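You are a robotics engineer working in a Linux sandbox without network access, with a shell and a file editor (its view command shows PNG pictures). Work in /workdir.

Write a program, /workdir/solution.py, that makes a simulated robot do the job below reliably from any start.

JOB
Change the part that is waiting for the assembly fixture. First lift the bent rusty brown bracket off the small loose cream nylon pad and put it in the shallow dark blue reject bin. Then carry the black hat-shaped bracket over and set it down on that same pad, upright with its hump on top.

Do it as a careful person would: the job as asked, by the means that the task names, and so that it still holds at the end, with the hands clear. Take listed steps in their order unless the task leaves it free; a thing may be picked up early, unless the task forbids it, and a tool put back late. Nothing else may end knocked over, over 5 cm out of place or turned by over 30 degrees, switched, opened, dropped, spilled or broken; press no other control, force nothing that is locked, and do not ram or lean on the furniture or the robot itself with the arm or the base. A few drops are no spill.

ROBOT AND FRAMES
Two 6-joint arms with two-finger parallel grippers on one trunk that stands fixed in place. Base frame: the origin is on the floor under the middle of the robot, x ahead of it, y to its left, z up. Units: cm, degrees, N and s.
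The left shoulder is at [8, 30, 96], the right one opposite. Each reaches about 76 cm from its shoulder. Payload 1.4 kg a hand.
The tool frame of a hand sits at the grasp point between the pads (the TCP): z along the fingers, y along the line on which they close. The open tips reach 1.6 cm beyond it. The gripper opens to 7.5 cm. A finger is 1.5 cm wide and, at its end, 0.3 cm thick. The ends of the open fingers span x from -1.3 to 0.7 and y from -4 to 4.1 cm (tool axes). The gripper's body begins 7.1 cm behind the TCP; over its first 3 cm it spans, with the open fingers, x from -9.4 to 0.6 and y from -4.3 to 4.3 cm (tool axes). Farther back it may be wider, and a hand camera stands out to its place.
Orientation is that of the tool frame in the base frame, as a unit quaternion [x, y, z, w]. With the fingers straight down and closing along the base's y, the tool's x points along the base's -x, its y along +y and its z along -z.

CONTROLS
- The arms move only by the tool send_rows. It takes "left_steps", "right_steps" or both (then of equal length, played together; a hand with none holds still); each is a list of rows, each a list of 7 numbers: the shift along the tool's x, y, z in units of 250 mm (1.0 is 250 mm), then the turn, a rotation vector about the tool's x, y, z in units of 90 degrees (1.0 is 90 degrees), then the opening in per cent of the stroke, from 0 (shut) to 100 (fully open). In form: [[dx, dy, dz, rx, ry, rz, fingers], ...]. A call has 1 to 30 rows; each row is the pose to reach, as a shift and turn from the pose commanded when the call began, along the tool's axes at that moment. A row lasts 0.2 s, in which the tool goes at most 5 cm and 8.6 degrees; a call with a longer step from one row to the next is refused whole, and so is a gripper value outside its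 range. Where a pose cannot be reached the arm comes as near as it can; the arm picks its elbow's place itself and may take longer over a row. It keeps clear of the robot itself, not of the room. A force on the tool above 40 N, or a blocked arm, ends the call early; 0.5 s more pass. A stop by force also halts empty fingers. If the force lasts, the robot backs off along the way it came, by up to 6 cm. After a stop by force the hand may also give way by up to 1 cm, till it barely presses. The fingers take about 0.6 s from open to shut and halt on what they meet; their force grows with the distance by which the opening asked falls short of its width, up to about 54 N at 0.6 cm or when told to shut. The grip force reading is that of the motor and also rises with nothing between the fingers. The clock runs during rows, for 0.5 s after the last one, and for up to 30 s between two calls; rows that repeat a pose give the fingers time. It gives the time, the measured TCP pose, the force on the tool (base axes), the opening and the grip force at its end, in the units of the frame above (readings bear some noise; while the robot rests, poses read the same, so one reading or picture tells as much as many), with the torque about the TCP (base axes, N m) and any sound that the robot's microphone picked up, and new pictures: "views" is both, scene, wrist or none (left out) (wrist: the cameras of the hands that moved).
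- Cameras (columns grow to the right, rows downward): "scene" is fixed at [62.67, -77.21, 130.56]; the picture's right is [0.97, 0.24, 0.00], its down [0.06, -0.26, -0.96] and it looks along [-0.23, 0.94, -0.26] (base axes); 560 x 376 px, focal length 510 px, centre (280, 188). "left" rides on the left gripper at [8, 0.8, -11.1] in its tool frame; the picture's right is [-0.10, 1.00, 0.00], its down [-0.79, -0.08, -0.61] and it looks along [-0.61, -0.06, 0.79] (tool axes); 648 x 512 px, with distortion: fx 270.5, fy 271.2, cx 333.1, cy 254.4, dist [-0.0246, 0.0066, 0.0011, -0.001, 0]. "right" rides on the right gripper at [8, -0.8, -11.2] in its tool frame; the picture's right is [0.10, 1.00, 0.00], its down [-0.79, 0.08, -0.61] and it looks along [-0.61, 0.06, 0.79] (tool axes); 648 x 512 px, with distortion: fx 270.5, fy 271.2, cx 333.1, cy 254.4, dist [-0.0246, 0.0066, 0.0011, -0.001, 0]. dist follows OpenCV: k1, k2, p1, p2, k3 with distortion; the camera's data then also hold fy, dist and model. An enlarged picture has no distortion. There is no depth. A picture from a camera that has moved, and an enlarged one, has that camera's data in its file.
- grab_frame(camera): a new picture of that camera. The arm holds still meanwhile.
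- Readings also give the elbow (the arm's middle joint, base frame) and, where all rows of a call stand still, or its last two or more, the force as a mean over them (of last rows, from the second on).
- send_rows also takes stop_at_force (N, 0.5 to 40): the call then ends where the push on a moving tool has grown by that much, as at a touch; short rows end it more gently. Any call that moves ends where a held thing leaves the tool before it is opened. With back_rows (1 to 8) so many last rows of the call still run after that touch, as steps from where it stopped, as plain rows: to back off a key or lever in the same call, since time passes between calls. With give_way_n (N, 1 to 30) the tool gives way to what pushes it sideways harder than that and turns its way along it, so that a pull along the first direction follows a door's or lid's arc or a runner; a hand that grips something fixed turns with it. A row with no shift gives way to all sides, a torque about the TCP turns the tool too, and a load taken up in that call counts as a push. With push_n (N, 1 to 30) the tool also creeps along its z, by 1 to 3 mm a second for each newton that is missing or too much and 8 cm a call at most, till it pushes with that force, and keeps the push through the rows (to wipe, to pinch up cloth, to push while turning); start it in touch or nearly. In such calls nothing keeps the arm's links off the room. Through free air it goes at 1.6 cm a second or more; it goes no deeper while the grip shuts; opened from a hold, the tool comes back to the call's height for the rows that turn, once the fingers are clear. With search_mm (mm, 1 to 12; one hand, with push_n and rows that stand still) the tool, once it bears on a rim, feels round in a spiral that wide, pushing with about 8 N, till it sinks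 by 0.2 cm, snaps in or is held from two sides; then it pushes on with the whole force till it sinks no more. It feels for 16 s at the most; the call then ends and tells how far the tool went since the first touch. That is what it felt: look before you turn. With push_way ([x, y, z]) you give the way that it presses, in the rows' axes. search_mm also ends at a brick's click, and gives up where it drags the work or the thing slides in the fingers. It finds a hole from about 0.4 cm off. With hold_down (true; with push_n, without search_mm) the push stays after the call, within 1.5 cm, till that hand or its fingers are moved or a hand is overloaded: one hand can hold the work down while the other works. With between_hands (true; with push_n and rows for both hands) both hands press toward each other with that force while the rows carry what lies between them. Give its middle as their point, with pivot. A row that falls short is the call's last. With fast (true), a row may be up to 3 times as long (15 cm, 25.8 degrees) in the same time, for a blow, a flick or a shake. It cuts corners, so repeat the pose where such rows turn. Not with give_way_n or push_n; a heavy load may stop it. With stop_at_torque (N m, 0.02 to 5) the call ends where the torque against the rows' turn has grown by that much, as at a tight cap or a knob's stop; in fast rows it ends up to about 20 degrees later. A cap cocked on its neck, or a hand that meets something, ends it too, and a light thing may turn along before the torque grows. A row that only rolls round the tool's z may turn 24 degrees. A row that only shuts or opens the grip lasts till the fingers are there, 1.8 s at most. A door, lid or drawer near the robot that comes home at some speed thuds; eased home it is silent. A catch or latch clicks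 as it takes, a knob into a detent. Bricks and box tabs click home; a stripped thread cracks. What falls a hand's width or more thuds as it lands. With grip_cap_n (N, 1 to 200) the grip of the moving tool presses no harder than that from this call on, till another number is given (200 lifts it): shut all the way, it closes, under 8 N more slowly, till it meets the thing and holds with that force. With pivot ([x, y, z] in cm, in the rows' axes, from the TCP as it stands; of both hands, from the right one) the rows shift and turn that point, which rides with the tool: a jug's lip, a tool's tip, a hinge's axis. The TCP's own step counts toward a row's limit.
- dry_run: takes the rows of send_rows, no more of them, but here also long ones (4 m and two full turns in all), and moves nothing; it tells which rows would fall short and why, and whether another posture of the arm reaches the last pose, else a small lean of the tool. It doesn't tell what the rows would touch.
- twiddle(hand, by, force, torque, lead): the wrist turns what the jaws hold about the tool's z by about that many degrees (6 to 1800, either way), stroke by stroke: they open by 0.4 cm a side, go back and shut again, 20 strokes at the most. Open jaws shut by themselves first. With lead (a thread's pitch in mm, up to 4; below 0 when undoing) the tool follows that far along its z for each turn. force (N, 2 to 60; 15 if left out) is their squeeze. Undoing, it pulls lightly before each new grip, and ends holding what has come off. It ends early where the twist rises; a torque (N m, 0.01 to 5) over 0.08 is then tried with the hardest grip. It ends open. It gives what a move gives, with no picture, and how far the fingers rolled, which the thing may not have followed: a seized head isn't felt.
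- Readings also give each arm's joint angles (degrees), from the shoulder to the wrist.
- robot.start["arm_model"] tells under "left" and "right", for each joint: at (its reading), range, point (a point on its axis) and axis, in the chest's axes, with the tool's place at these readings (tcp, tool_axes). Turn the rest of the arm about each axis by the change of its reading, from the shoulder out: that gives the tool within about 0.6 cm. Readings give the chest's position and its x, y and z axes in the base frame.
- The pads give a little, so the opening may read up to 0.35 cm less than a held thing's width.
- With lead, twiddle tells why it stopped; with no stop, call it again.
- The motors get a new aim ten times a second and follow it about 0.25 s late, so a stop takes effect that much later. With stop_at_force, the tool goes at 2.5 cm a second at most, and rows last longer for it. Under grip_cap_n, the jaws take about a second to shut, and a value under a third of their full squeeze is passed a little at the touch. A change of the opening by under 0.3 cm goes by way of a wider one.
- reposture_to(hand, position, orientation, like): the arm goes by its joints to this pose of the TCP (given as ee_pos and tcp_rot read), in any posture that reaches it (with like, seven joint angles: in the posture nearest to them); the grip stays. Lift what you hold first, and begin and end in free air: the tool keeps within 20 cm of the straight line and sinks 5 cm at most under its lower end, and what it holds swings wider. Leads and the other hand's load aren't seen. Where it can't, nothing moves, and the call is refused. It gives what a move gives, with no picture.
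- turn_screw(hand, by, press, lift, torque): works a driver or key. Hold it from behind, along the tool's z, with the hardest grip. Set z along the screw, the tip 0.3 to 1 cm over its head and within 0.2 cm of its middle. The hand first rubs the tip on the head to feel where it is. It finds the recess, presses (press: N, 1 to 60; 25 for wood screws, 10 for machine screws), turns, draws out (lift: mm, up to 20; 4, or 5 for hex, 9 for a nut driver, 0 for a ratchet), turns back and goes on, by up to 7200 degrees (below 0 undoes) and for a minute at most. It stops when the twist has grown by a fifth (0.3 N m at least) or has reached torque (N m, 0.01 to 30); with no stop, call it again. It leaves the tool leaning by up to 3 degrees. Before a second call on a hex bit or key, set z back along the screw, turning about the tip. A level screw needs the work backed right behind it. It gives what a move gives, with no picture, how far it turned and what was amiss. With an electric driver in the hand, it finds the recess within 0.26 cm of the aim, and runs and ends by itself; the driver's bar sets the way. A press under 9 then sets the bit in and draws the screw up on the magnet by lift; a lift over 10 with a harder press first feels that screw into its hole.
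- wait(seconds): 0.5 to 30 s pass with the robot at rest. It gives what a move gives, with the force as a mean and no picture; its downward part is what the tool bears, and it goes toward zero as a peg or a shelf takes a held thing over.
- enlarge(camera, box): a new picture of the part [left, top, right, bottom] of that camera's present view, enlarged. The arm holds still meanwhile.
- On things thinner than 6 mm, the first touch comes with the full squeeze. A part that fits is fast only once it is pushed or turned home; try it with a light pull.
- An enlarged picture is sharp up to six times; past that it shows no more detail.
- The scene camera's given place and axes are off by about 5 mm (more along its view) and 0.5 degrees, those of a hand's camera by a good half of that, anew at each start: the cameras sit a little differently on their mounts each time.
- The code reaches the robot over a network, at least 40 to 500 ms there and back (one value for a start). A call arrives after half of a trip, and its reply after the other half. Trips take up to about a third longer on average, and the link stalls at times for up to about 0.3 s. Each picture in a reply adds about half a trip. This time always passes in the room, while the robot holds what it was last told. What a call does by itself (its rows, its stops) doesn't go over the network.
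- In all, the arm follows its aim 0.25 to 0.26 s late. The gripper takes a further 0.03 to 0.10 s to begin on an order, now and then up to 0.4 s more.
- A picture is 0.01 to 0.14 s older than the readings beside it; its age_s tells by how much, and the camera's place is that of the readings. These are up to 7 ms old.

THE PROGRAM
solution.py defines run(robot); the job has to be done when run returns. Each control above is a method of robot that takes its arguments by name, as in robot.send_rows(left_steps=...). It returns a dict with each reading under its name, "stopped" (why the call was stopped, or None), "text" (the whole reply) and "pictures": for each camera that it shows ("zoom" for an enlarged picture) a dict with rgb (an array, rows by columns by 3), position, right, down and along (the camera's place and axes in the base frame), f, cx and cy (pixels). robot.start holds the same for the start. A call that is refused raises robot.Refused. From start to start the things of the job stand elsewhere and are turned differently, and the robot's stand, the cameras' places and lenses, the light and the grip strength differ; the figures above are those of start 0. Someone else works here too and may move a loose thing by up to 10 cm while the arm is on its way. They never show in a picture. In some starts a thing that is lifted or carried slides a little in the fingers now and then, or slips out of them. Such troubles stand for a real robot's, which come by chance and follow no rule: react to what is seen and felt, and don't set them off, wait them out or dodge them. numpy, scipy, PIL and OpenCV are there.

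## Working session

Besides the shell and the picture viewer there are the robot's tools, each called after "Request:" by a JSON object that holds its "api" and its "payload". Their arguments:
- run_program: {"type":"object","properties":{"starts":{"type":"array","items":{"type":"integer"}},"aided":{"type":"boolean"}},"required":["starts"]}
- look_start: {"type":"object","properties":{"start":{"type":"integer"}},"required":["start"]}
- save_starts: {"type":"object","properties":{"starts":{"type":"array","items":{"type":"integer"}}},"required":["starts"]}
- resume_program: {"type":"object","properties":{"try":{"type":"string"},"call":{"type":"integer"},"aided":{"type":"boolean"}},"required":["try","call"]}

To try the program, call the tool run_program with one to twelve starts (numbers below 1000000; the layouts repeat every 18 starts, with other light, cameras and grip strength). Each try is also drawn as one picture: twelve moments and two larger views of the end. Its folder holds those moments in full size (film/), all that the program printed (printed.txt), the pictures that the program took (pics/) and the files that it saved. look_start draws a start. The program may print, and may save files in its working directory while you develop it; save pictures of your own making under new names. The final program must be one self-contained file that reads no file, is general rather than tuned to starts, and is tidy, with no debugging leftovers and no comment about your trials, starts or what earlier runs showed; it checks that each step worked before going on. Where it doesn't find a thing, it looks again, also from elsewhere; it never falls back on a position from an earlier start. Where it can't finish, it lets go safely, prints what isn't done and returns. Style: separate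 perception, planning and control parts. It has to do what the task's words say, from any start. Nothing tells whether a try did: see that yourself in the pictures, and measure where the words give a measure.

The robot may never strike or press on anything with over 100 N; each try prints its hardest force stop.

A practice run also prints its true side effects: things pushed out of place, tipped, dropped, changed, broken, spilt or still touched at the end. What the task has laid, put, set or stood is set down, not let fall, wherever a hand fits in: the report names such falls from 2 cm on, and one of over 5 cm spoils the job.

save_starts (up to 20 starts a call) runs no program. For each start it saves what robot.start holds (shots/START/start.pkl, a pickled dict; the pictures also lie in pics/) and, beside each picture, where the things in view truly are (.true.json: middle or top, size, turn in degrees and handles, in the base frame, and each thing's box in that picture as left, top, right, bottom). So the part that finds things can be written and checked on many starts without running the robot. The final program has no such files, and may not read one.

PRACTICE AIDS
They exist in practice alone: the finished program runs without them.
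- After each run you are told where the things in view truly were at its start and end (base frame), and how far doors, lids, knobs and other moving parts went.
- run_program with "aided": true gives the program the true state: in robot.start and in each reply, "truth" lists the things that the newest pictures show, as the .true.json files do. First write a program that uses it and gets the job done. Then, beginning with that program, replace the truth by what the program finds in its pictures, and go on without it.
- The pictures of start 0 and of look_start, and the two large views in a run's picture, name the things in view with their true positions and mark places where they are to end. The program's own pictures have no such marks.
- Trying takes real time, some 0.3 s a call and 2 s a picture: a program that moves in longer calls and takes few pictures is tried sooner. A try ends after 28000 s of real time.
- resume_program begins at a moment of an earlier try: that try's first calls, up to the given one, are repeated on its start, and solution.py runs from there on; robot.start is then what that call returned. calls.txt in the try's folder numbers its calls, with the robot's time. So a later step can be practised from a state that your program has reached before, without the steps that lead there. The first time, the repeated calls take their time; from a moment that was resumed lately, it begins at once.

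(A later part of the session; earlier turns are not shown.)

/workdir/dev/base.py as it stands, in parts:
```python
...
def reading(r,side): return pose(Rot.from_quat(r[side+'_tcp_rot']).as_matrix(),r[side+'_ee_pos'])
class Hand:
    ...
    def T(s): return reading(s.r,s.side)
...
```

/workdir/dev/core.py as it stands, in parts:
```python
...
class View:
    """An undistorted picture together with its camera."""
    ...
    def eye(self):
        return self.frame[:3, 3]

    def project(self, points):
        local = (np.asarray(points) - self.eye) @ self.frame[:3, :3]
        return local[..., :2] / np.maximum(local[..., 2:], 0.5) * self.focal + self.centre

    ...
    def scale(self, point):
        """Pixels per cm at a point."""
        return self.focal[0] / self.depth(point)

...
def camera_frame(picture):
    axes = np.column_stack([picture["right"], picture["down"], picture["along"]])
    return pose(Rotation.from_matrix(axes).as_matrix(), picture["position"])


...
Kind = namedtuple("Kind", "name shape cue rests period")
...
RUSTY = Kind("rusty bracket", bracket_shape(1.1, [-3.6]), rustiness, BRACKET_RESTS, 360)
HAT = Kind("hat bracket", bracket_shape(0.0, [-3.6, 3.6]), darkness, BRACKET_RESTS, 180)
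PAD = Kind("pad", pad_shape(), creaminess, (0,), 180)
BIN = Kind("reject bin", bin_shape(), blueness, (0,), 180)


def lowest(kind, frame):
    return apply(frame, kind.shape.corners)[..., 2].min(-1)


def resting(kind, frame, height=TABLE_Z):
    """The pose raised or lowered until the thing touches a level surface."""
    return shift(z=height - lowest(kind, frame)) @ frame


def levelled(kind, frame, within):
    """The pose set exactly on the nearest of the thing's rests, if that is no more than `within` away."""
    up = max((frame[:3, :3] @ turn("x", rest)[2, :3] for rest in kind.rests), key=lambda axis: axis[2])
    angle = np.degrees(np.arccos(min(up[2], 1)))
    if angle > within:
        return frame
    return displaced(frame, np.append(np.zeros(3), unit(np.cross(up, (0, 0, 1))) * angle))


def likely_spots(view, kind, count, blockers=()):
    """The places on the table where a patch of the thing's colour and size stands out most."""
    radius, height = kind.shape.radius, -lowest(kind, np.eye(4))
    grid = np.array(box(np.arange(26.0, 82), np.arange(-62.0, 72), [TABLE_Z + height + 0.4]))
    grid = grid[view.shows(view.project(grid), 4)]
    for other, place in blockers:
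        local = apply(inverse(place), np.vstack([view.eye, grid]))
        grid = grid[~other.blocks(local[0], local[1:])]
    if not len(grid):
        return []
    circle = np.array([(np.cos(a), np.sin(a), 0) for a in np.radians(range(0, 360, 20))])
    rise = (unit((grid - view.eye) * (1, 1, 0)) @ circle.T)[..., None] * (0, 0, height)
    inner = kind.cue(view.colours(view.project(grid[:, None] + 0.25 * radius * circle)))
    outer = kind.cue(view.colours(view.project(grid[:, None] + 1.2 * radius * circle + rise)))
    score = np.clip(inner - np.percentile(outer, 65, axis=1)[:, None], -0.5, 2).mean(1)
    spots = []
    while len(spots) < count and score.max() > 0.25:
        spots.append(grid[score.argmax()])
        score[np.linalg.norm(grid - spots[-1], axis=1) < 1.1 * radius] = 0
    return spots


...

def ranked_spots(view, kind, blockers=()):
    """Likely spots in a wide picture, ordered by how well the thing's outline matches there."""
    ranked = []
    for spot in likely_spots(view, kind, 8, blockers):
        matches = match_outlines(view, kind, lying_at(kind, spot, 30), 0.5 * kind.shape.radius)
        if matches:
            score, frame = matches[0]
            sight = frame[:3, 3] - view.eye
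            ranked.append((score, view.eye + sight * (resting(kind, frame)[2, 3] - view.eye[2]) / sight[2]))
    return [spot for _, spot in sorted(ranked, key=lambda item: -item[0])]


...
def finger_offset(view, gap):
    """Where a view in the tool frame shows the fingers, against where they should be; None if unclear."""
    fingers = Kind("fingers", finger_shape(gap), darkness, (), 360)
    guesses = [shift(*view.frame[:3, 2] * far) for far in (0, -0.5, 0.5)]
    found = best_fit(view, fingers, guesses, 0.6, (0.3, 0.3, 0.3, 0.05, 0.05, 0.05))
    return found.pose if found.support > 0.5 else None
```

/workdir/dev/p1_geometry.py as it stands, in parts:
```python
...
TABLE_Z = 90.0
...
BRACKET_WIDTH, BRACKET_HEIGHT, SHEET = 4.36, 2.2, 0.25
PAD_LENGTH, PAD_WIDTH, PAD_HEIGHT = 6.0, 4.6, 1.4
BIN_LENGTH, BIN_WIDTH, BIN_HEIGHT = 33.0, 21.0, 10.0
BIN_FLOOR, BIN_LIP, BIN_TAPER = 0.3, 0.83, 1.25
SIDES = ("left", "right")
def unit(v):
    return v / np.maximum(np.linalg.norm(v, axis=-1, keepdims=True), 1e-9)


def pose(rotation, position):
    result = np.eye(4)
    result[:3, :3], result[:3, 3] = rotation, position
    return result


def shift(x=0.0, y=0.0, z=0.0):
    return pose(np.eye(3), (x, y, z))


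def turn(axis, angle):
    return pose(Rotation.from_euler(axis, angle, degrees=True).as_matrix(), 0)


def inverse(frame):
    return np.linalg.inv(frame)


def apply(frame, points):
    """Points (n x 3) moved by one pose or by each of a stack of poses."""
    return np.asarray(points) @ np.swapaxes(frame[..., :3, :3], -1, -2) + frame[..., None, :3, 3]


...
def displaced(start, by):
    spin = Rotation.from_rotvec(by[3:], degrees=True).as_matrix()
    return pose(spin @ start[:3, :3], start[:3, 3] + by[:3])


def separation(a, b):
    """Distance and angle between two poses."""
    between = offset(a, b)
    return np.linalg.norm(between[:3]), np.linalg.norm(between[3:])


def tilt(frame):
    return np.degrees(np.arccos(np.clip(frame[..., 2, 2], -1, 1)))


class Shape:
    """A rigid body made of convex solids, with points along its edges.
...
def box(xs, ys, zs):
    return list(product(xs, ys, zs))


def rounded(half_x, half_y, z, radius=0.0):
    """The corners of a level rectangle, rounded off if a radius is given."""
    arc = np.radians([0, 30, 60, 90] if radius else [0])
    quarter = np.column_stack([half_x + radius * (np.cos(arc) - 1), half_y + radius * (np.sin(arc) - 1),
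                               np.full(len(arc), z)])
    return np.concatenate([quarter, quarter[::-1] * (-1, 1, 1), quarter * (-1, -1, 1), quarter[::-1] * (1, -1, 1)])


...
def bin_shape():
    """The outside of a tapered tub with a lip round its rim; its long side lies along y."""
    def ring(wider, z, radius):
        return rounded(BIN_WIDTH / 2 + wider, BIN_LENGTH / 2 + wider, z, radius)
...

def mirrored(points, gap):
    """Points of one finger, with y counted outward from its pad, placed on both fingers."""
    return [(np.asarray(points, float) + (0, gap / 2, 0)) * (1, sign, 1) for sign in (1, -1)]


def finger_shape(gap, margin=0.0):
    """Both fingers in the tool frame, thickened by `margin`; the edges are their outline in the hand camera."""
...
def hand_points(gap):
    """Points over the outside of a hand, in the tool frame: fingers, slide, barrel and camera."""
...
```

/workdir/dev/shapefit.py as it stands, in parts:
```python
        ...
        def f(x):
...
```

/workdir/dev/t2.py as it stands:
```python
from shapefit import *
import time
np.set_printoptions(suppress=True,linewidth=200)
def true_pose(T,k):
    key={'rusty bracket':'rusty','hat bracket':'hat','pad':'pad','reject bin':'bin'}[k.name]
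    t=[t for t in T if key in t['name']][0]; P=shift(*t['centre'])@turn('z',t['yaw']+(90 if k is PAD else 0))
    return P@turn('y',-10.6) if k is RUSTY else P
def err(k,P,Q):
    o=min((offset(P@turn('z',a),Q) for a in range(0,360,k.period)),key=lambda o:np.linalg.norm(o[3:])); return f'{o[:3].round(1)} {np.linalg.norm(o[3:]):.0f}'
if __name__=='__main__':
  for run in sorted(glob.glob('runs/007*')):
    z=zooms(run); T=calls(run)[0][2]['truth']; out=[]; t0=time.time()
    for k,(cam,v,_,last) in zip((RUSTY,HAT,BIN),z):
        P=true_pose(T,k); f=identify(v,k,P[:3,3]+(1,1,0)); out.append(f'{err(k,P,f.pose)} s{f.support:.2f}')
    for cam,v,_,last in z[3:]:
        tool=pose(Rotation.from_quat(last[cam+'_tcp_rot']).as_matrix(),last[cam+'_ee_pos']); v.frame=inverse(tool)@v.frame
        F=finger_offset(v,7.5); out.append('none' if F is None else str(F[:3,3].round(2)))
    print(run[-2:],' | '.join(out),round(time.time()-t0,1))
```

View /workdir/dev/t.png

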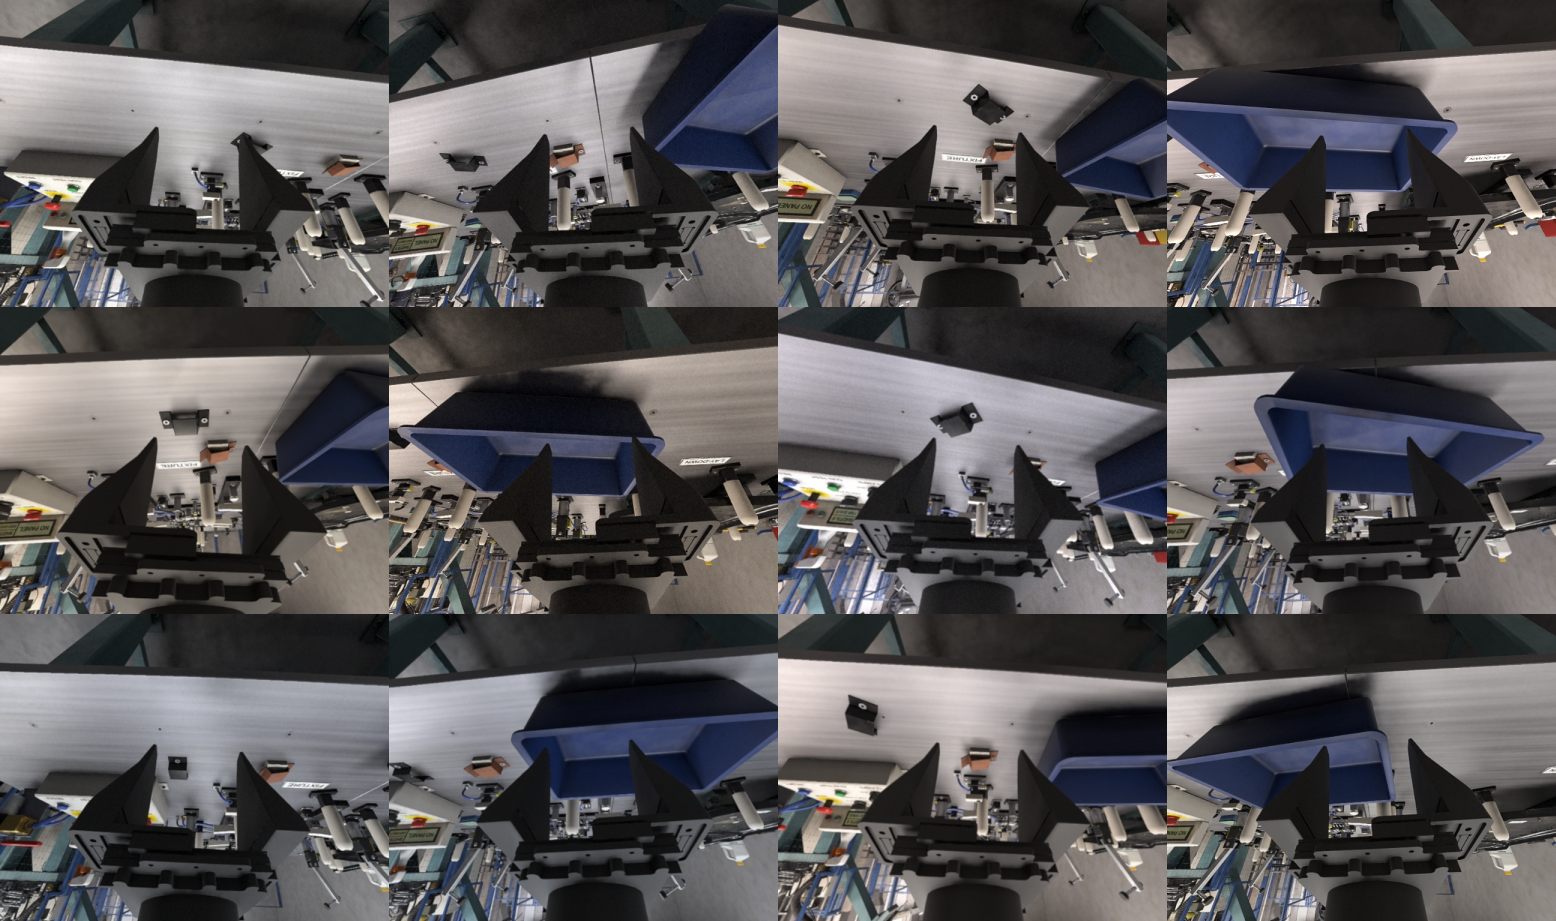

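```bash
cd /workdir && python3 - <<'EOF'
s=open('dev/p1_geometry.py').read()
s=s.replace('''def mirrored(''','''def bin_walls():
    """The four walls of the tub, which hide what lies in or behind it."""
    rings = [rounded(BIN_WIDTH / 2 + wider, BIN_LENGTH / 2 + wider, z * BIN_HEIGHT / 2)
             for wider, z in ((BIN_LIP, 1), (-0.4, 1), (-BIN_TAPER, -1), (-BIN_TAPER - 0.4, -1))]
    return Shape([[ring[corner] for ring in rings for corner in (k - 1, k)] for k in range(4)])


def mirrored(''')
s=s.replace('''def inverse(frame):''','''def raised(frame, height):
    return shift(z=height) @ frame


def inverse(frame):''')
s=s.replace('''def tilt(frame):''','''def level_distance(a, b):
    return np.linalg.norm(a[..., :2, 3] - b[..., :2, 3], axis=-1)


def tilt(frame):''')
open('dev/p1_geometry.py','w').write(s)

s=open('dev/p3_search.py').read()
s=s.replace('''    return shift(z=height - lowest(kind, frame)) @ frame
''','''    return raised(frame, height - lowest(kind, frame))


def righting(up):
    """The turn, as an offset, that makes a direction point straight up."""
    return np.append(np.zeros(3), unit(np.cross(up, (0, 0, 1))) * np.degrees(np.arccos(min(up[2], 1))))
''')
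s=s.replace('''    angle = np.degrees(np.arccos(min(up[2], 1)))
    if angle > within:
        return frame
    return displaced(frame, np.append(np.zeros(3), unit(np.cross(up, (0, 0, 1))) * angle))
''','''    return displaced(frame, righting(up)) if up[2] > np.cos(np.radians(within)) else frame
''')
s=s.replace('''def likely_spots(view, kind, count, blockers=()):
    """The places on the table where a patch of the thing's colour and size stands out most."""''','''def likely_spots(view, kind, area, count, blockers=()):
    """The points of an area of the table where a patch of the thing's colour and size stands out most."""''')
s=s.replace('''    grid = np.array(box(np.arange(26.0, 82), np.arange(-62.0, 72), [TABLE_Z + height + 0.4]))
''','''    grid = area + (0, 0, height + 0.4)
''')
s=s.replace('def ranked_spots(view, kind, blockers=()):','def ranked_spots(view, kind, area, blockers=()):').replace('likely_spots(view, kind, 8, blockers)','likely_spots(view, kind, area, 8, blockers)')
s=s.replace('''BIN = Kind("reject bin", bin_shape(), blueness, (0,), 180)
''','''BIN = Kind("reject bin", bin_shape(), blueness, (0,), 180)
BIN_WALLS = bin_walls()
''')
open('dev/p3_search.py','w').write(s)
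EOF
cat > dev/p4_state.py <<'EOF'


class Tool:
    """Where a hand is: its readings, corrected by what its camera has shown of their error."""

    def __init__(self, start, side):
        self.side = side
        self.twist, self.drift = np.eye(4), np.eye(4)
        self.held, self.grip = None, None
        self.read(start)

    def read(self, reply):
        rotation = Rotation.from_quat(reply[f"{self.side}_tcp_rot"]).as_matrix()
        self.reading = pose(rotation, reply[f"{self.side}_ee_pos"])
        self.gap = reply[f"{self.side}_finger_gap"]

    @property
    def frame(self):
        return self.drift @ self.reading @ self.twist

    @property
    def load(self):
        """The pose of the held thing; the grip is the tool's pose in that thing's frame."""
        return self.frame @ inverse(self.grip)

    def as_read(self, frames):
        return inverse(self.drift) @ frames @ inverse(self.twist)

    def align(self, seen, known):
        """Correct the hand's pose so that a thing seen from it has a known slope and height; gives its pose."""
        relative = inverse(self.frame) @ seen
        upright = displaced(self.frame, righting(seen[:3, :3] @ known[2, :3]))
        self.twist = pose(self.reading[:3, :3].T @ upright[:3, :3], 0)
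        self.drift = raised(self.drift, known[2, 3] - (self.frame @ relative)[2, 3])
        return self.frame @ relative


class Camera:
    """The scene camera, and what it shares with those on the hands."""

    def __init__(self, robot, name):
        self.robot, self.name = robot, name
        self.wide = View(robot.start["pictures"][name])
        self.place = self.wide.frame

    @property
    def frame(self):
        return self.place

    def blockers(self):
        return []

    def view(self, picture):
        return View(picture, self.frame)

    def grab(self):
        return self.view(self.robot.grab_frame(camera=self.name)["pictures"][self.name])

    def zoom(self, point, radius):
        """An enlarged view of what lies within a radius of a point."""
        self.wide.frame = self.frame
        size = self.wide.size
        extent = size * np.clip(2 * radius * self.wide.scale(point) / size.mean(), 1 / 6, 0.95)
        corner = np.clip(self.wide.project(point) - extent / 2, 0, size - extent)
        reply = self.robot.enlarge(camera=self.name, box=[int(v) for v in (*corner, *(corner + extent))])
        return self.view(reply["pictures"]["zoom"])


class HandCamera(Camera):
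    """A camera on a hand; it learns how it sits on its mount from where it sees the fingers."""

    def __init__(self, robot, tool):
        super().__init__(robot, tool.side)
        self.tool = tool
        self.mount = inverse(tool.reading) @ self.place
        self.offsets = []

    @property
    def frame(self):
        error = np.median(self.offsets, axis=0) if self.offsets else np.zeros(3)
        return self.tool.frame @ shift(*-error) @ self.mount

    def fingers(self):
        return [(finger_shape(self.tool.gap, 0.12), self.tool.frame)]

    def blockers(self):
        return self.fingers() + ([(self.tool.held.shape, self.tool.load)] if self.tool.held else [])

    def view(self, picture):
        self.tool.reading = camera_frame(picture) @ inverse(self.mount)
        if not self.tool.held and self.tool.gap > 6 and self.tool.frame[2, 3] > TABLE_Z + 4 and "dist" not in picture:
            found = finger_offset(View(picture, self.mount), self.tool.gap)
            if found is not None:
                self.offsets.append(found[:3, 3])
        return super().view(picture)


def box_distance(local, half):
    """Distance of points from a box round the origin; negative inside it."""
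    beyond = np.abs(local) - half
    return np.linalg.norm(np.maximum(beyond, 0), axis=-1) + np.minimum(beyond.max(-1), 0)


class Bench:
    """Where the things were last seen. The fixture begins at x = back, a little behind the pad."""

    DEPTH = 22.0
    FIXTURE_TOP = TABLE_Z + 17

    def __init__(self):
        self.poses = {}
        self.back = None

    def local(self, kind, points):
        return apply(inverse(self.poses[kind]), points)

    def bin_outline(self, points):
        """Level distance of points from the bin's mouth; negative inside it."""
        return box_distance(self.local(BIN, points)[..., :2], np.array([BIN_WIDTH, BIN_LENGTH]) / 2 - 1.2) - 1.2

    def in_bin(self, frame):
        return BIN in self.poses and self.bin_outline([frame[:3, 3]])[0] < 0 and frame[2, 3] < TABLE_Z + BIN_HEIGHT - 3

    def area(self, kind):
        """The points of the table where a thing could be."""
        xs = np.arange(26.0, 82) if self.back is None else np.arange(self.back - self.DEPTH - 2, self.back + 8)
        grid = np.array(box(xs, np.arange(-62.0, 72), [TABLE_Z]))
        return grid[self.bin_outline(grid) > 0] if kind in (HAT, PAD) else grid

    def blockers(self, *but):
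        return [(BIN_WALLS if kind is BIN else kind.shape, frame) for kind, frame in self.poses.items()
                if kind not in but]

    def grounded(self, kind, frame, within):
        """The pose levelled and set on the nearest surface that can bear the thing there."""
        frame = levelled(kind, frame, within)
        surfaces = [TABLE_Z]
        if kind in (RUSTY, HAT) and self.in_bin(frame):
            surfaces = [TABLE_Z + BIN_FLOOR]
        elif kind in (RUSTY, HAT) and PAD in self.poses and level_distance(frame, self.poses[PAD]) < 3:
            surfaces.append(TABLE_Z + PAD_HEIGHT)
        return resting(kind, frame, min(surfaces, key=lambda height: abs(height - lowest(kind, frame))))

    def distance(self, kind, points):
        """Distance of points from a thing; from the bin, that from its walls and the space under its lip."""
        if kind is not BIN:
            low, high = kind.shape.corners.min(0), kind.shape.corners.max(0)
            return box_distance(self.local(kind, points) - (low + high) / 2, (high - low) / 2)
        outline, above = self.bin_outline(points), points[..., 2] - TABLE_Z - BIN_HEIGHT
        beside = np.maximum(outline - BIN_LIP, BIN_TAPER * np.minimum(above, 0) / BIN_HEIGHT - 0.4 - outline)
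        return np.hypot(np.maximum(beside, 0), np.maximum(above, 0)) + np.minimum(np.maximum(beside, above), 0)

    def fixture_distance(self, points):
        """Distance of points from the fixture, which leaves some room round each small thing."""
        room = np.maximum(self.back - points[..., 0], points[..., 2] - self.FIXTURE_TOP)
        for kind, frame in self.poses.items():
            if kind is not BIN and not self.in_bin(frame):
                room = np.maximum(room, 9 - np.linalg.norm(points[..., :2] - frame[:2, 3], axis=-1))
        return room
EOF
cat > dev/p5_plan.py <<'EOF'


# ======================================================================================
# Planning
# ======================================================================================

DOWN = pose(np.diag([-1, 1, -1]), 0)
OPENING = 6.4
HAND_POINTS = np.concatenate([hand_points(OPENING), *mirrored([(0.6, 0, 1.6), (-0.7, 0, 1.6)], 5.7)])
HOVER = 5.0
LEAST_SPARE, GOOD_SPARE = 0.8, 2.5
LEAST_ROOM, GOOD_ROOM = 0.9, 3.0
STOPOVER_COST = 2.5

# A grasp is the tool's pose in the bracket's frame. A target is a set of poses for a bracket, each with its cost,
# in the frame of the thing that is its base (None: in the base frame).
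Grasp = namedtuple("Grasp", "frame cost")
Target = namedtuple("Target", "base poses costs")


def attitude(heading, lean):
    """The tool's orientation with the fingers leaning from straight down toward a heading."""
    return turn("z", heading) @ turn("y", -lean) @ DOWN


class Arm:
    """What an arm can reach."""

    def __init__(self, start, tool):
        model = start["arm_model"][tool.side]
        chest = pose(np.transpose(start["chest axes"]), start["chest position"])
        swivel, shoulder, _, elbow, bend, cross, roll = np.array(model["point"])
        wrist = roll + np.multiply(model["axis"][6], (cross - roll) @ model["axis"][6])
        self.tool = tool
        self.foot = apply(chest, [(*swivel[:2], shoulder[2])])[0]
        self.shoulder = np.linalg.norm((shoulder - swivel)[:2])
        self.upper, self.fore, self.neck = np.linalg.norm([elbow - shoulder, bend - elbow, wrist - bend], axis=1)
        self.wrist = model["tool_axes"] @ (wrist - model["tcp"])
        bent = np.degrees(np.arccos(unit(bend - elbow) @ unit(wrist - bend)))
        self.most_bend = bent + model["range"][4][1] - model["at"][4]
        self.most_roll = model["range"][6][1]

    def heading(self, point):
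        return np.degrees(np.arctan2(point[1] - self.foot[1], point[0] - self.foot[0]))

    def spare(self, frames):
        """About how far (cm) each tool pose is from the arm's limits; negative beyond them."""
        frames = self.tool.as_read(frames)
        wrist = apply(frames, [self.wrist])[..., 0, :] - self.foot
        out = unit(wrist * (1, 1, 0))
        pitch = np.arctan2((frames[..., :3, 2] * out).sum(-1), frames[..., 2, 2]) % (2 * np.pi)
        ahead = (wrist * out).sum(-1) - self.shoulder - self.neck * np.sin(pitch)
        above = wrist[..., 2] - self.neck * np.cos(pitch)
        span = np.hypot(ahead, above)
        fold = np.arccos(np.clip((span ** 2 + self.fore ** 2 - self.upper ** 2) / (2 * span * self.fore), -1, 1))
        bend = np.degrees(pitch - np.arctan2(ahead, above) - fold)
        facing = (frames[..., :3, 0] * out).sum(-1) * np.cos(pitch) - frames[..., 2, 0] * np.sin(pitch)
        roll = np.degrees(np.arccos(np.clip(facing, -1, 1)))
        return np.min([self.upper + self.fore - span, span - 15, (self.most_bend - bend) / 3,
                       (self.most_roll - roll) / 10], axis=0)

    def within_reach(self, frame):
        """The tool pose, leant outward as far as the arm needs to get there."""
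        axis = unit(np.cross(frame[:3, 3] - self.foot, (0, 0, 1)))
        leant = np.repeat(frame[None], 160, axis=0)
        leant[:, :3, :3] = Rotation.from_rotvec(np.outer(np.arange(160) / 2, axis), degrees=True).as_matrix() @ frame[:3, :3]
        return leant[np.minimum(self.spare(leant), LEAST_SPARE).argmax()]


def outline_points(kind):
    low, high = kind.shape.corners.min(0), kind.shape.corners.max(0)
    return np.array(box(np.linspace(low[0], high[0], 5), (low[1], high[1]), (low[2], high[2])))


def hand_room(bench, tools, part):
    """The room round the hand at each tool pose, not counting the part that it handles.

    Near the fingertips, which the hand camera guides, a gap to the table or the pad counts for more.
    """
    points = apply(tools, HAND_POINTS)
    weight = np.clip(12 / np.linalg.norm(HAND_POINTS, axis=1), 1, 6)
    gaps = [(points[..., 2] - TABLE_Z) * weight]
    gaps += [bench.distance(kind, points) * (weight if kind is PAD else 1) for kind in bench.poses if kind is not part]
    if bench.back is not None:
        gaps.append(bench.fixture_distance(points) + 1)
    return np.min(gaps, axis=(0, -1))


def part_room(bench, frames, part):
    points = apply(frames, outline_points(part))
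    return np.min([bench.distance(kind, points) for kind in bench.poses if kind is not part], axis=(0, -1))


def shortfall(value, least, good):
    """A cost that is nil where a value is good, grows below that and is infinite below the least."""
    return np.where(value < least, np.inf, np.square(np.maximum(good - value, 0) / (good - least)))


def tool_costs(arm, bench, tools, part):
    """The cost of each tool pose: how near it is to the arm's limits and to other things, and how far it leans."""
    lean = 180 - tilt(tools)
    costs = 1.2 * shortfall(arm.spare(tools), LEAST_SPARE, GOOD_SPARE) + shortfall(-lean, -58, -20)
    able = np.isfinite(costs)
    if able.any():
        costs[able] += 5 * shortfall(hand_room(bench, tools[able], part), LEAST_ROOM, GOOD_ROOM)
    return costs


def bracket_grasps():
    """Ways to hold a bracket: by the walls of its hump, or across its width from the hump's side or from below."""
    def pinch(heading, lean, depth, back=0.0):
        frame = attitude(0, lean)
        middle, *tips = apply(frame, [(0.1, 0, 1.2), (0.6, 0, 1.6), (-0.7, 0, 1.6)])
        return turn("z", heading) @ shift(-back - middle[0], 0, depth - min(tip[2] for tip in tips)) @ frame
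    grasps = []
    for heading in (0, 180):
        grasps += [Grasp(pinch(heading, lean, -0.45), 0.02 * max(20 - lean, 0)) for lean in range(0, 56, 4)]
        grasps += [Grasp(pinch(heading + 90, lean, -0.1), 0.3 + 0.02 * max(20 - lean, 0))
                   for lean in (-50, -40, -30, -15, *range(0, 60, 4), 70, 80, 90)]
        grasps += [Grasp(pinch(heading + 90, lean, 0.2, 1.3), 1.0) for lean in (105, 120, 130)]
        grasps += [Grasp(shift(x=-2.3) @ turn("x", 180) @ pinch(heading, lean, -0.3), 1.0) for lean in range(10, 56, 8)]
    return grasps


def bin_target():
    """Poses of the rusty bracket on the bin's floor, flat or on one edge, from which it tips flat."""
    empty = Bench()
    empty.poses[BIN] = shift(z=TABLE_Z + BIN_HEIGHT / 2)
    slopes = [turn("x", angle) for angle in (0, 12, -12, 24, -24, 90, -90, 180)] + [turn("y", 12), turn("y", -12)]
    poses = np.array([shift(x, y) @ turn("z", yaw) for x, y, yaw in
                      box(np.linspace(-6, 6, 9), np.linspace(-12, 12, 9), range(0, 360, 20))])
    poses = np.concatenate([poses @ resting(RUSTY, slope, TABLE_Z + BIN_FLOOR) for slope in slopes])
    tipping = np.abs((tilt(poses) + 45) % 90 - 45)
    costs = 5 * shortfall(part_room(empty, poses, RUSTY), 1.5, GOOD_ROOM + 0.5) + (tipping / 24) ** 2
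    able = np.isfinite(costs)
    return Target(BIN, inverse(empty.poses[BIN]) @ poses[able], costs[able])


def pad_target():
    """Poses of the hat on the pad. Laid across, it would drop over the pad; along a diagonal it bears best."""
    yaws = np.arange(0, 360, 4)
    skew = np.abs((yaws + 90) % 180 - 90)
    poses = np.array([shift(z=(PAD_HEIGHT + BRACKET_HEIGHT) / 2) @ turn("z", yaw) for yaw in yaws])
    return Target(PAD, poses[skew <= 60], np.square((skew[skew <= 60] - 34) / 22))


GRASPS = bracket_grasps()


def grasp_costs(arms, bench, part, frames):
    """The cost of holding a part at each of its poses, by arm, grasp and pose."""
    return np.array([[tool_costs(arm, bench, frames @ grasp.frame, part) for grasp in GRASPS] for arm in arms])


def pick_costs(arms, bench, part, frames):
    return grasp_costs(arms, bench, part, frames) + np.array([[grasp.cost] for grasp in GRASPS])


def placed(bench, base, frames):
    return frames if base is None else bench.poses[base] @ frames


def onward_costs(arms, bench, part, target):
    """The cost of bringing a part to a target, by arm and grasp."""
    costs = grasp_costs(arms, bench, part, placed(bench, target.base, target.poses)) + target.costs
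    return costs.min(-1, initial=np.inf)


def free_places(bench, part):
    """Poses on the open table in front of the fixture where a part can be put down upright."""
    spots = box(bench.back - np.arange(7.0, 17, 3), bench.poses[PAD][1, 3] + np.arange(-24, 25, 4), range(0, 360, 15))
    poses = np.array([shift(x, y, TABLE_Z + BRACKET_HEIGHT / 2) @ turn("z", yaw) for x, y, yaw in spots])
    poses = poses[part_room(bench, poses, part) > 2.5]
    return Target(None, poses, np.zeros(len(poses)))


def stopover(arms, bench, part, onward):
    """Free places, each with the cost of taking the part up again there and bringing it on."""
    poses = free_places(bench, part).poses
    return Target(None, poses, STOPOVER_COST + (pick_costs(arms, bench, part, poses) + onward[..., None]).min((0, 1)))


def plan_pick(arms, bench, part, target):
    """Which arm is to take a part, and what the rest of the way then costs with each grasp; None if none can."""
    pick = pick_costs(arms, bench, part, bench.poses[part][None])[..., 0]
    onward = onward_costs(arms, bench, part, target)
    if (pick + onward).min() > STOPOVER_COST + pick.min():
        onward = np.minimum(onward, onward_costs(arms, bench, part, stopover(arms, bench, part, onward)))
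    totals = (pick + onward).min(1)
    return (totals.argmin(), onward[totals.argmin()]) if np.isfinite(totals.min()) else None


def turning_costs(arm, tools):
    """A small cost for turning the hand, which keeps a choice from changing for nothing."""
    return 0.3 * np.linalg.norm(tools[..., :3, :3] - arm.tool.frame[:3, :3], axis=(-2, -1))


def choose_grasp(arm, bench, part, onward):
    tools = bench.poses[part] @ np.array([grasp.frame for grasp in GRASPS])
    costs = pick_costs([arm], bench, part, bench.poses[part][None])[0, :, 0] + onward + turning_costs(arm, tools)
    return GRASPS[costs.argmin()].frame if np.isfinite(costs.min()) else None


def choose_goal(arm, bench, target):
    """The target cut down to its best pose for what the arm holds; the cost is infinite if there is none."""
    if not len(target.poses):
        return Target(None, None, np.inf)
    tools = placed(bench, target.base, target.poses) @ arm.tool.grip
    costs = tool_costs(arm, bench, tools, arm.tool.held) + target.costs
    best = (costs + turning_costs(arm, tools)).argmin()
    return Target(target.base, target.poses[best], costs[best])


def plan_place(arm, arms, bench, target):
    """Where the arm is to put what it holds: at the target, or on the table for another grasp."""
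    goal = choose_goal(arm, bench, target)
    if goal.costs > STOPOVER_COST:
        part = arm.tool.held
        detour = choose_goal(arm, bench, stopover(arms, bench, part, onward_costs(arms, bench, part, target)))
        goal = min(goal, detour, key=lambda choice: choice.costs)
    return goal


def leg(arm, start, end):
    """Tool poses along a straight line, with heading, roll and lean changing evenly."""
    ends = [np.append(frame[:3, 3], Rotation.from_matrix((frame @ DOWN)[:3, :3]).as_euler("ZXY"))
            for frame in (start, end)]
    distance, angle = separation(start, end)
    steps = np.linspace(*ends, 2 + int(max(distance, angle / 4)))[1:]
    return [arm.within_reach(pose(Rotation.from_euler("ZXY", step[3:]).as_matrix(), step[:3]) @ DOWN) for step in steps]


def route(arm, bench, end):
    """Legs from where the hand is to a pose: up, across and down, no higher than the things between ask for."""
    tool, start, options = arm.tool, arm.tool.frame, []

    def room(tools):
        least = hand_room(bench, tools, tool.held)
        return np.minimum(least, part_room(bench, tools @ inverse(tool.grip), tool.held)) if tool.held else least

    wanted = min(GOOD_ROOM, room(np.array([start, arm.within_reach(end)])).min() - 0.2)
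    lowest_level = max(start[2, 3], end[2, 3])
    for extra, bow in sorted(product(range(0, 17, 2), (0, 6, 12)), key=sum):
        tops = [raised(frame, lowest_level + extra - frame[2, 3]) for frame in (start, end)]
        stations = [start, tops[0], shift(x=-bow) @ tops[0], shift(x=-bow) @ tops[1], tops[1], end]
        legs = [leg(arm, a, b) for a, b in zip(stations, stations[1:]) if not np.allclose(a, b, atol=0.01)]
        options.append((room(np.concatenate([[start], *legs])).min(), legs))
        if options[-1][0] >= wanted:
            break
    best, legs = max(options, key=lambda option: round(option[0], 1))
    return legs if best >= min(LEAST_ROOM, wanted - 0.5) else None


def home_pose(arm):
    return shift(arm.foot[0] + 18.5, arm.foot[1], TABLE_Z + 15) @ attitude(0, 12)


def viewpoint(arm, bench, point):
    """A tool pose high over the table from which the hand camera sees a point, and its cost."""
    toward = shift(point[0], point[1], TABLE_Z + 16) @ turn("z", arm.heading(point))
    tools = np.array([arm.within_reach(toward @ shift(x, y) @ attitude(heading, 15))
                      for x, y, heading in box(range(-20, 9, 4), (-6, 0, 6), (-35, 0, 35))])
    sight = apply(inverse(tools), [point])[:, 0] - CAMERA_PLACE
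    costs = 6 * (1 - unit(sight)[:, 2]) + np.linalg.norm(sight, axis=1) / 20
    costs += shortfall(arm.spare(tools), 0.5, LEAST_SPARE) + shortfall(tilt(tools), 115, 160)
    costs += shortfall(hand_room(bench, tools, None), GOOD_ROOM, 2 * GOOD_ROOM)
    if BIN in bench.poses:
        lines = np.linspace(point, apply(tools, [CAMERA_PLACE])[:, 0], 20)
        costs += np.maximum(GOOD_ROOM - bench.distance(BIN, lines).min(0), 0)
    return tools[costs.argmin()], costs.min()
EOF
sed -i 's/^SIDES = .*/CAMERA_PLACE = (8.0, 0.0, -11.1)\nSIDES = ("left", "right")/' dev/p1_geometry.py
cat > dev/build.sh <<'EOF'
cd /workdir; cat dev/p[1-9]_*.py > dev/core.py
EOF
sh dev/build.sh
cat > dev/t3.py <<'EOF'
from t2 import *
BT,PT=bin_target(),pad_target(); print(len(BT.poses),len(GRASPS))
def hl(T):
    e=Rotation.from_matrix((T@DOWN)[:3,:3]).as_euler('ZXY',degrees=True); return f'{T[:3,3].round(0)} h{e[0]:.0f} r{e[1]:.0f} l{-e[2]:.0f}'
def setup(i):
    st=pickle.load(open(f'shots/{i}/start.pkl','rb')); T=json.load(open(f'shots/{i}/pics/000_scene.true.json'))['things']
    b=Bench()
    for k in (BIN,RUSTY,PAD,HAT): b.poses[k]=true_pose(T,k)
    b.back=b.poses[PAD][0,3]+3
    arms=[Arm(st,Tool(st,s)) for s in SIDES]
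    for a in arms: a.tool.reading=home_pose(a)
    return b,arms
def simulate(b,arms,say=print):
    worst=9;n=0
    for part,tg in ((RUSTY,BT),(HAT,PT)):
        for k in range(4):
            t0=time.time(); p=plan_pick(arms,b,part,tg); n+=1
            if p is None: say('   NO PLAN',part.name); return 'noplan '+part.name
            a=arms[p[0]]; g=choose_grasp(a,b,part,p[1]); T=b.poses[part]@g; t1=time.time()
            r0=route(a,b,raised(T,HOVER))
            s=f'   {part.name[:3]} {a.tool.side[0]} {hl(T)} sp{a.spare(T):.1f} rm{hand_room(b,T,part):.1f}'; worst=min(worst,hand_room(b,T,part))
            a.tool.reading=a.within_reach(raised(T,HOVER)); a.tool.held=part; a.tool.grip=g
            goal=plan_place(a,arms,b,tg); P=placed(b,goal[0],goal[1]); T=P@g
            r=route(a,b,raised(T,HOVER)); worst=min(worst,hand_room(b,T,part))
            if r is None or r0 is None: say(s,hl(T),'NO ROUTE',r0 is None); return 'noroute'
            top=max(np.concatenate(r),key=lambda f:f[2,3]); ml=(180-tilt(np.concatenate(r))).max()
            say(s,f'-> {goal.base and goal.base.name[-3:]} {hl(T)} sp{a.spare(T):.1f} rm{hand_room(b,T,part):.1f}/{part_room(b,P,part):.1f} tilt{tilt(P):.0f} c{goal[2]:.1f} top{top[2,3]:.0f} l{ml:.0f} legs{len(r)} t{t1-t0:.1f}/{time.time()-t1:.1f}')
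            b.poses[part]=b.grounded(part,P,30); a.tool.held=None; a.tool.reading=a.within_reach(raised(T,HOVER))
            if route(a,b,home_pose(a)) is None: say('   NO WAY HOME'); return 'nohome'
            a.tool.reading=home_pose(a)
            if goal.base: break
        else: return 'loop'
    return f'ok n{n} room{worst:.1f}'
if __name__=='__main__':
    for i in map(int,sys.argv[1:]) if sys.argv[1:] else range(18):
        print(i); simulate(*setup(i))
EOF
python3 dev/t3.py
```

```text
4250 90
0
   rus l [57. 15. 93.] h-0 r-11 l44 sp9.9 rm2.5 -> bin [51. 55. 93.] h45 r0 l32 sp6.1 rm2.8/4.0 tilt12 c0.4 top106 l45 legs3 t3.3/0.2
   hat l [54. -9. 93.] h-26 r0 l44 sp2.0 rm3.2 -> pad [57. 15. 94.] h-46 r0 l44 sp7.5 rm2.7/0.1 tilt0 c0.7 top99 l47 legs4 t0.1/0.1
1
   rus l [57. 13. 93.] h-0 r-11 l44 sp9.8 rm2.5 -> bin [50. 48. 93.] h52 r-0 l32 sp8.3 rm2.8/4.0 tilt12 c0.4 top106 l45 legs3 t3.7/0.2
   hat l [57.  2. 92.] h-10 r0 l40 sp3.4 rm2.0 -> pad [57. 13. 94.] h-28 r0 l40 sp7.2 rm2.7/0.1 tilt0 c0.5 top99 l40 legs2 t0.1/0.0
2
   rus r [ 62. -13.  93.] h0 r-11 l40 sp1.5 rm1.9 -> bin [49.  9. 93.] h-1 r12 l40 sp3.3 rm1.4/4.1 tilt12 c3.5 top106 l53 legs3 t3.4/2.8
   hat r [ 50. -19.  93.] h-32 r0 l44 sp7.2 rm3.2 -> pad [ 63. -14.  94.] h50 r-0 l44 sp2.3 rm2.9/0.1 tilt0 c0.5 top99 l46 legs2 t0.1/0.0
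3
   NO PLAN rusty bracket
4
   rus l [57. -5. 93.] h-0 r-11 l48 sp3.3 rm2.6 -> bin [51. 32. 93.] h77 r0 l36 sp3.8 rm4.2/3.8 tilt12 c0.4 top108 l59 legs3 t3.3/0.2
   hat r [ 50. -33.  93.] h22 r0 l36 sp9.3 rm3.2 -> pad [58. -6. 94.] h46 r0 l36 sp2.1 rm2.9/0.1 tilt0 c0.4 top99 l38 legs4 t0.1/0.1
5
   NO PLAN rusty bracket
6
   rus l [52. -6. 93.] h-0 r-11 l44 sp4.7 rm2.5 -> bin [44. 32. 93.] h57 r0 l32 sp6.2 rm2.8/4.0 tilt12 c0.4 top106 l50 legs3 t4.1/0.3
   hat r [ 41. -25.  93.] h35 r0 l28 sp9.0 rm3.2 -> pad [53. -7. 94.] h54 r0 l28 sp2.9 rm2.7/0.1 tilt0 c0.2 top103 l34 legs3 t0.1/0.0
7
   NO PLAN rusty bracket
8
   NO PLAN rusty bracket
9
   rus l [62. -4. 93.] h-0 r-11 l52 sp1.2 rm1.6 -> bin [50. 44. 93.] h91 r0 l40 sp3.7 rm4.1/3.8 tilt12 c0.5 top106 l65 legs3 t3.3/0.2
   hat r [ 64. -28.  92.] h-0 r0 l44 sp6.0 rm2.0 -> pad [62. -5. 94.] h28 r0 l44 sp2.1 rm2.7/0.1 tilt0 c0.6 top99 l46 legs4 t0.1/0.1
10
   NO PLAN rusty bracket
11
   rus l [57.  1. 93.] h-0 r-11 l44 sp4.8 rm2.5 -> bin [47. 28. 93.] h-67 r0 l32 sp5.0 rm2.8/3.9 tilt12 c0.4 top106 l50 legs3 t3.8/0.1
   hat r [ 48. -14.  93.] h28 r0 l44 sp11.1 rm3.2 -> pad [58. -0. 94.] h50 r0 l44 sp3.3 rm2.9/0.1 tilt0 c0.5 top101 l46 legs3 t0.1/0.0
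12
   rus r [ 52. -21.  93.] h-0 r-11 l44 sp11.2 rm2.5 -> bin [46. 14. 94.] h98 r-12 l44 sp3.0 rm2.6/4.4 tilt12 c0.8 top107 l53 legs3 t4.1/0.1
   hat r [ 42. -44.  93.] h63 r0 l28 sp2.8 rm3.2 -> pad [ 53. -22.  94.] h58 r0 l28 sp5.5 rm2.7/0.1 tilt0 c0.2 top99 l28 legs4 t0.1/0.1
13
   rus r [62. -7. 93.] h-0 r-11 l48 sp2.5 rm1.4 -> None [55.  4. 93.] h15 r0 l48 sp5.1 rm2.3/4.1 tilt0 c4.5 top98 l50 legs2 t4.0/3.3
   rus l [55.  4. 93.] h15 r0 l40 sp2.8 rm2.9 -> bin [54. 25. 94.] h-54 r0 l28 sp4.7 rm3.1/3.9 tilt12 c0.3 top107 l49 legs3 t3.1/0.1
   hat r [ 52. -10.  93.] h37 r0 l44 sp10.6 rm3.2 -> pad [62. -8. 94.] h46 r0 l44 sp1.8 rm2.9/0.1 tilt0 c0.8 top99 l47 legs2 t0.1/0.0
14
   rus l [52.  5. 93.] h-0 r-11 l44 sp8.9 rm2.5 -> bin [47. 40. 93.] h-59 r0 l32 sp4.0 rm2.7/3.9 tilt12 c0.4 top106 l45 legs3 t3.6/0.2
   hat l [ 43. -10.  93.] h-93 r0 l36 sp2.5 rm3.2 -> pad [53.  5. 94.] h-50 r0 l36 sp5.9 rm2.8/0.1 tilt0 c0.3 top99 l38 legs2 t0.1/0.0
15
   rus l [57.  2. 93.] h-0 r-11 l36 sp2.4 rm1.6 -> bin [47. 24. 94.] h-61 r-0 l24 sp6.4 rm3.4/3.9 tilt12 c0.3 top107 l49 legs3 t4.1/0.2
   hat r [ 52. -25.  93.] h-7 r0 l44 sp10.6 rm3.2 -> pad [58.  1. 94.] h50 r-0 l44 sp2.7 rm2.9/0.1 tilt0 c0.5 top99 l44 legs4 t0.1/0.1
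16
   rus l [52. -7. 93.] h-0 r-11 l44 sp4.0 rm2.5 -> bin [44. 19. 93.] h-62 r0 l32 sp7.1 rm2.8/3.9 tilt12 c0.4 top106 l52 legs3 t5.0/0.2
   hat r [ 36. -20.  93.] h76 r0 l28 sp5.6 rm3.2 -> pad [53. -8. 94.] h58 r0 l28 sp3.0 rm2.7/0.1 tilt0 c0.2 top101 l31 legs3 t0.1/0.0
17
   rus r [ 67. -16.  93.] h-0 r-11 l48 sp1.8 rm2.6 -> None [ 54. -12.  93.] h-30 r0 l48 sp7.0 rm2.3/6.8 tilt0 c6.7 top98 l51 legs2 t2.6/2.1
   rus l [ 54. -12.  93.] h-30 r0 l48 sp1.4 rm2.3 -> bin [57. 11. 93.] h-92 r12 l48 sp3.1 rm2.6/4.4 tilt12 c1.0 top106 l61 legs3 t2.3/0.1
   hat r [ 59. -30.  92.] h-67 r0 l48 sp1.7 rm1.9 -> pad [ 67. -17.  94.] h28 r0 l48 sp2.3 rm2.7/0.1 tilt0 c0.7 top99 l50 legs2 t0.8/0.0
```

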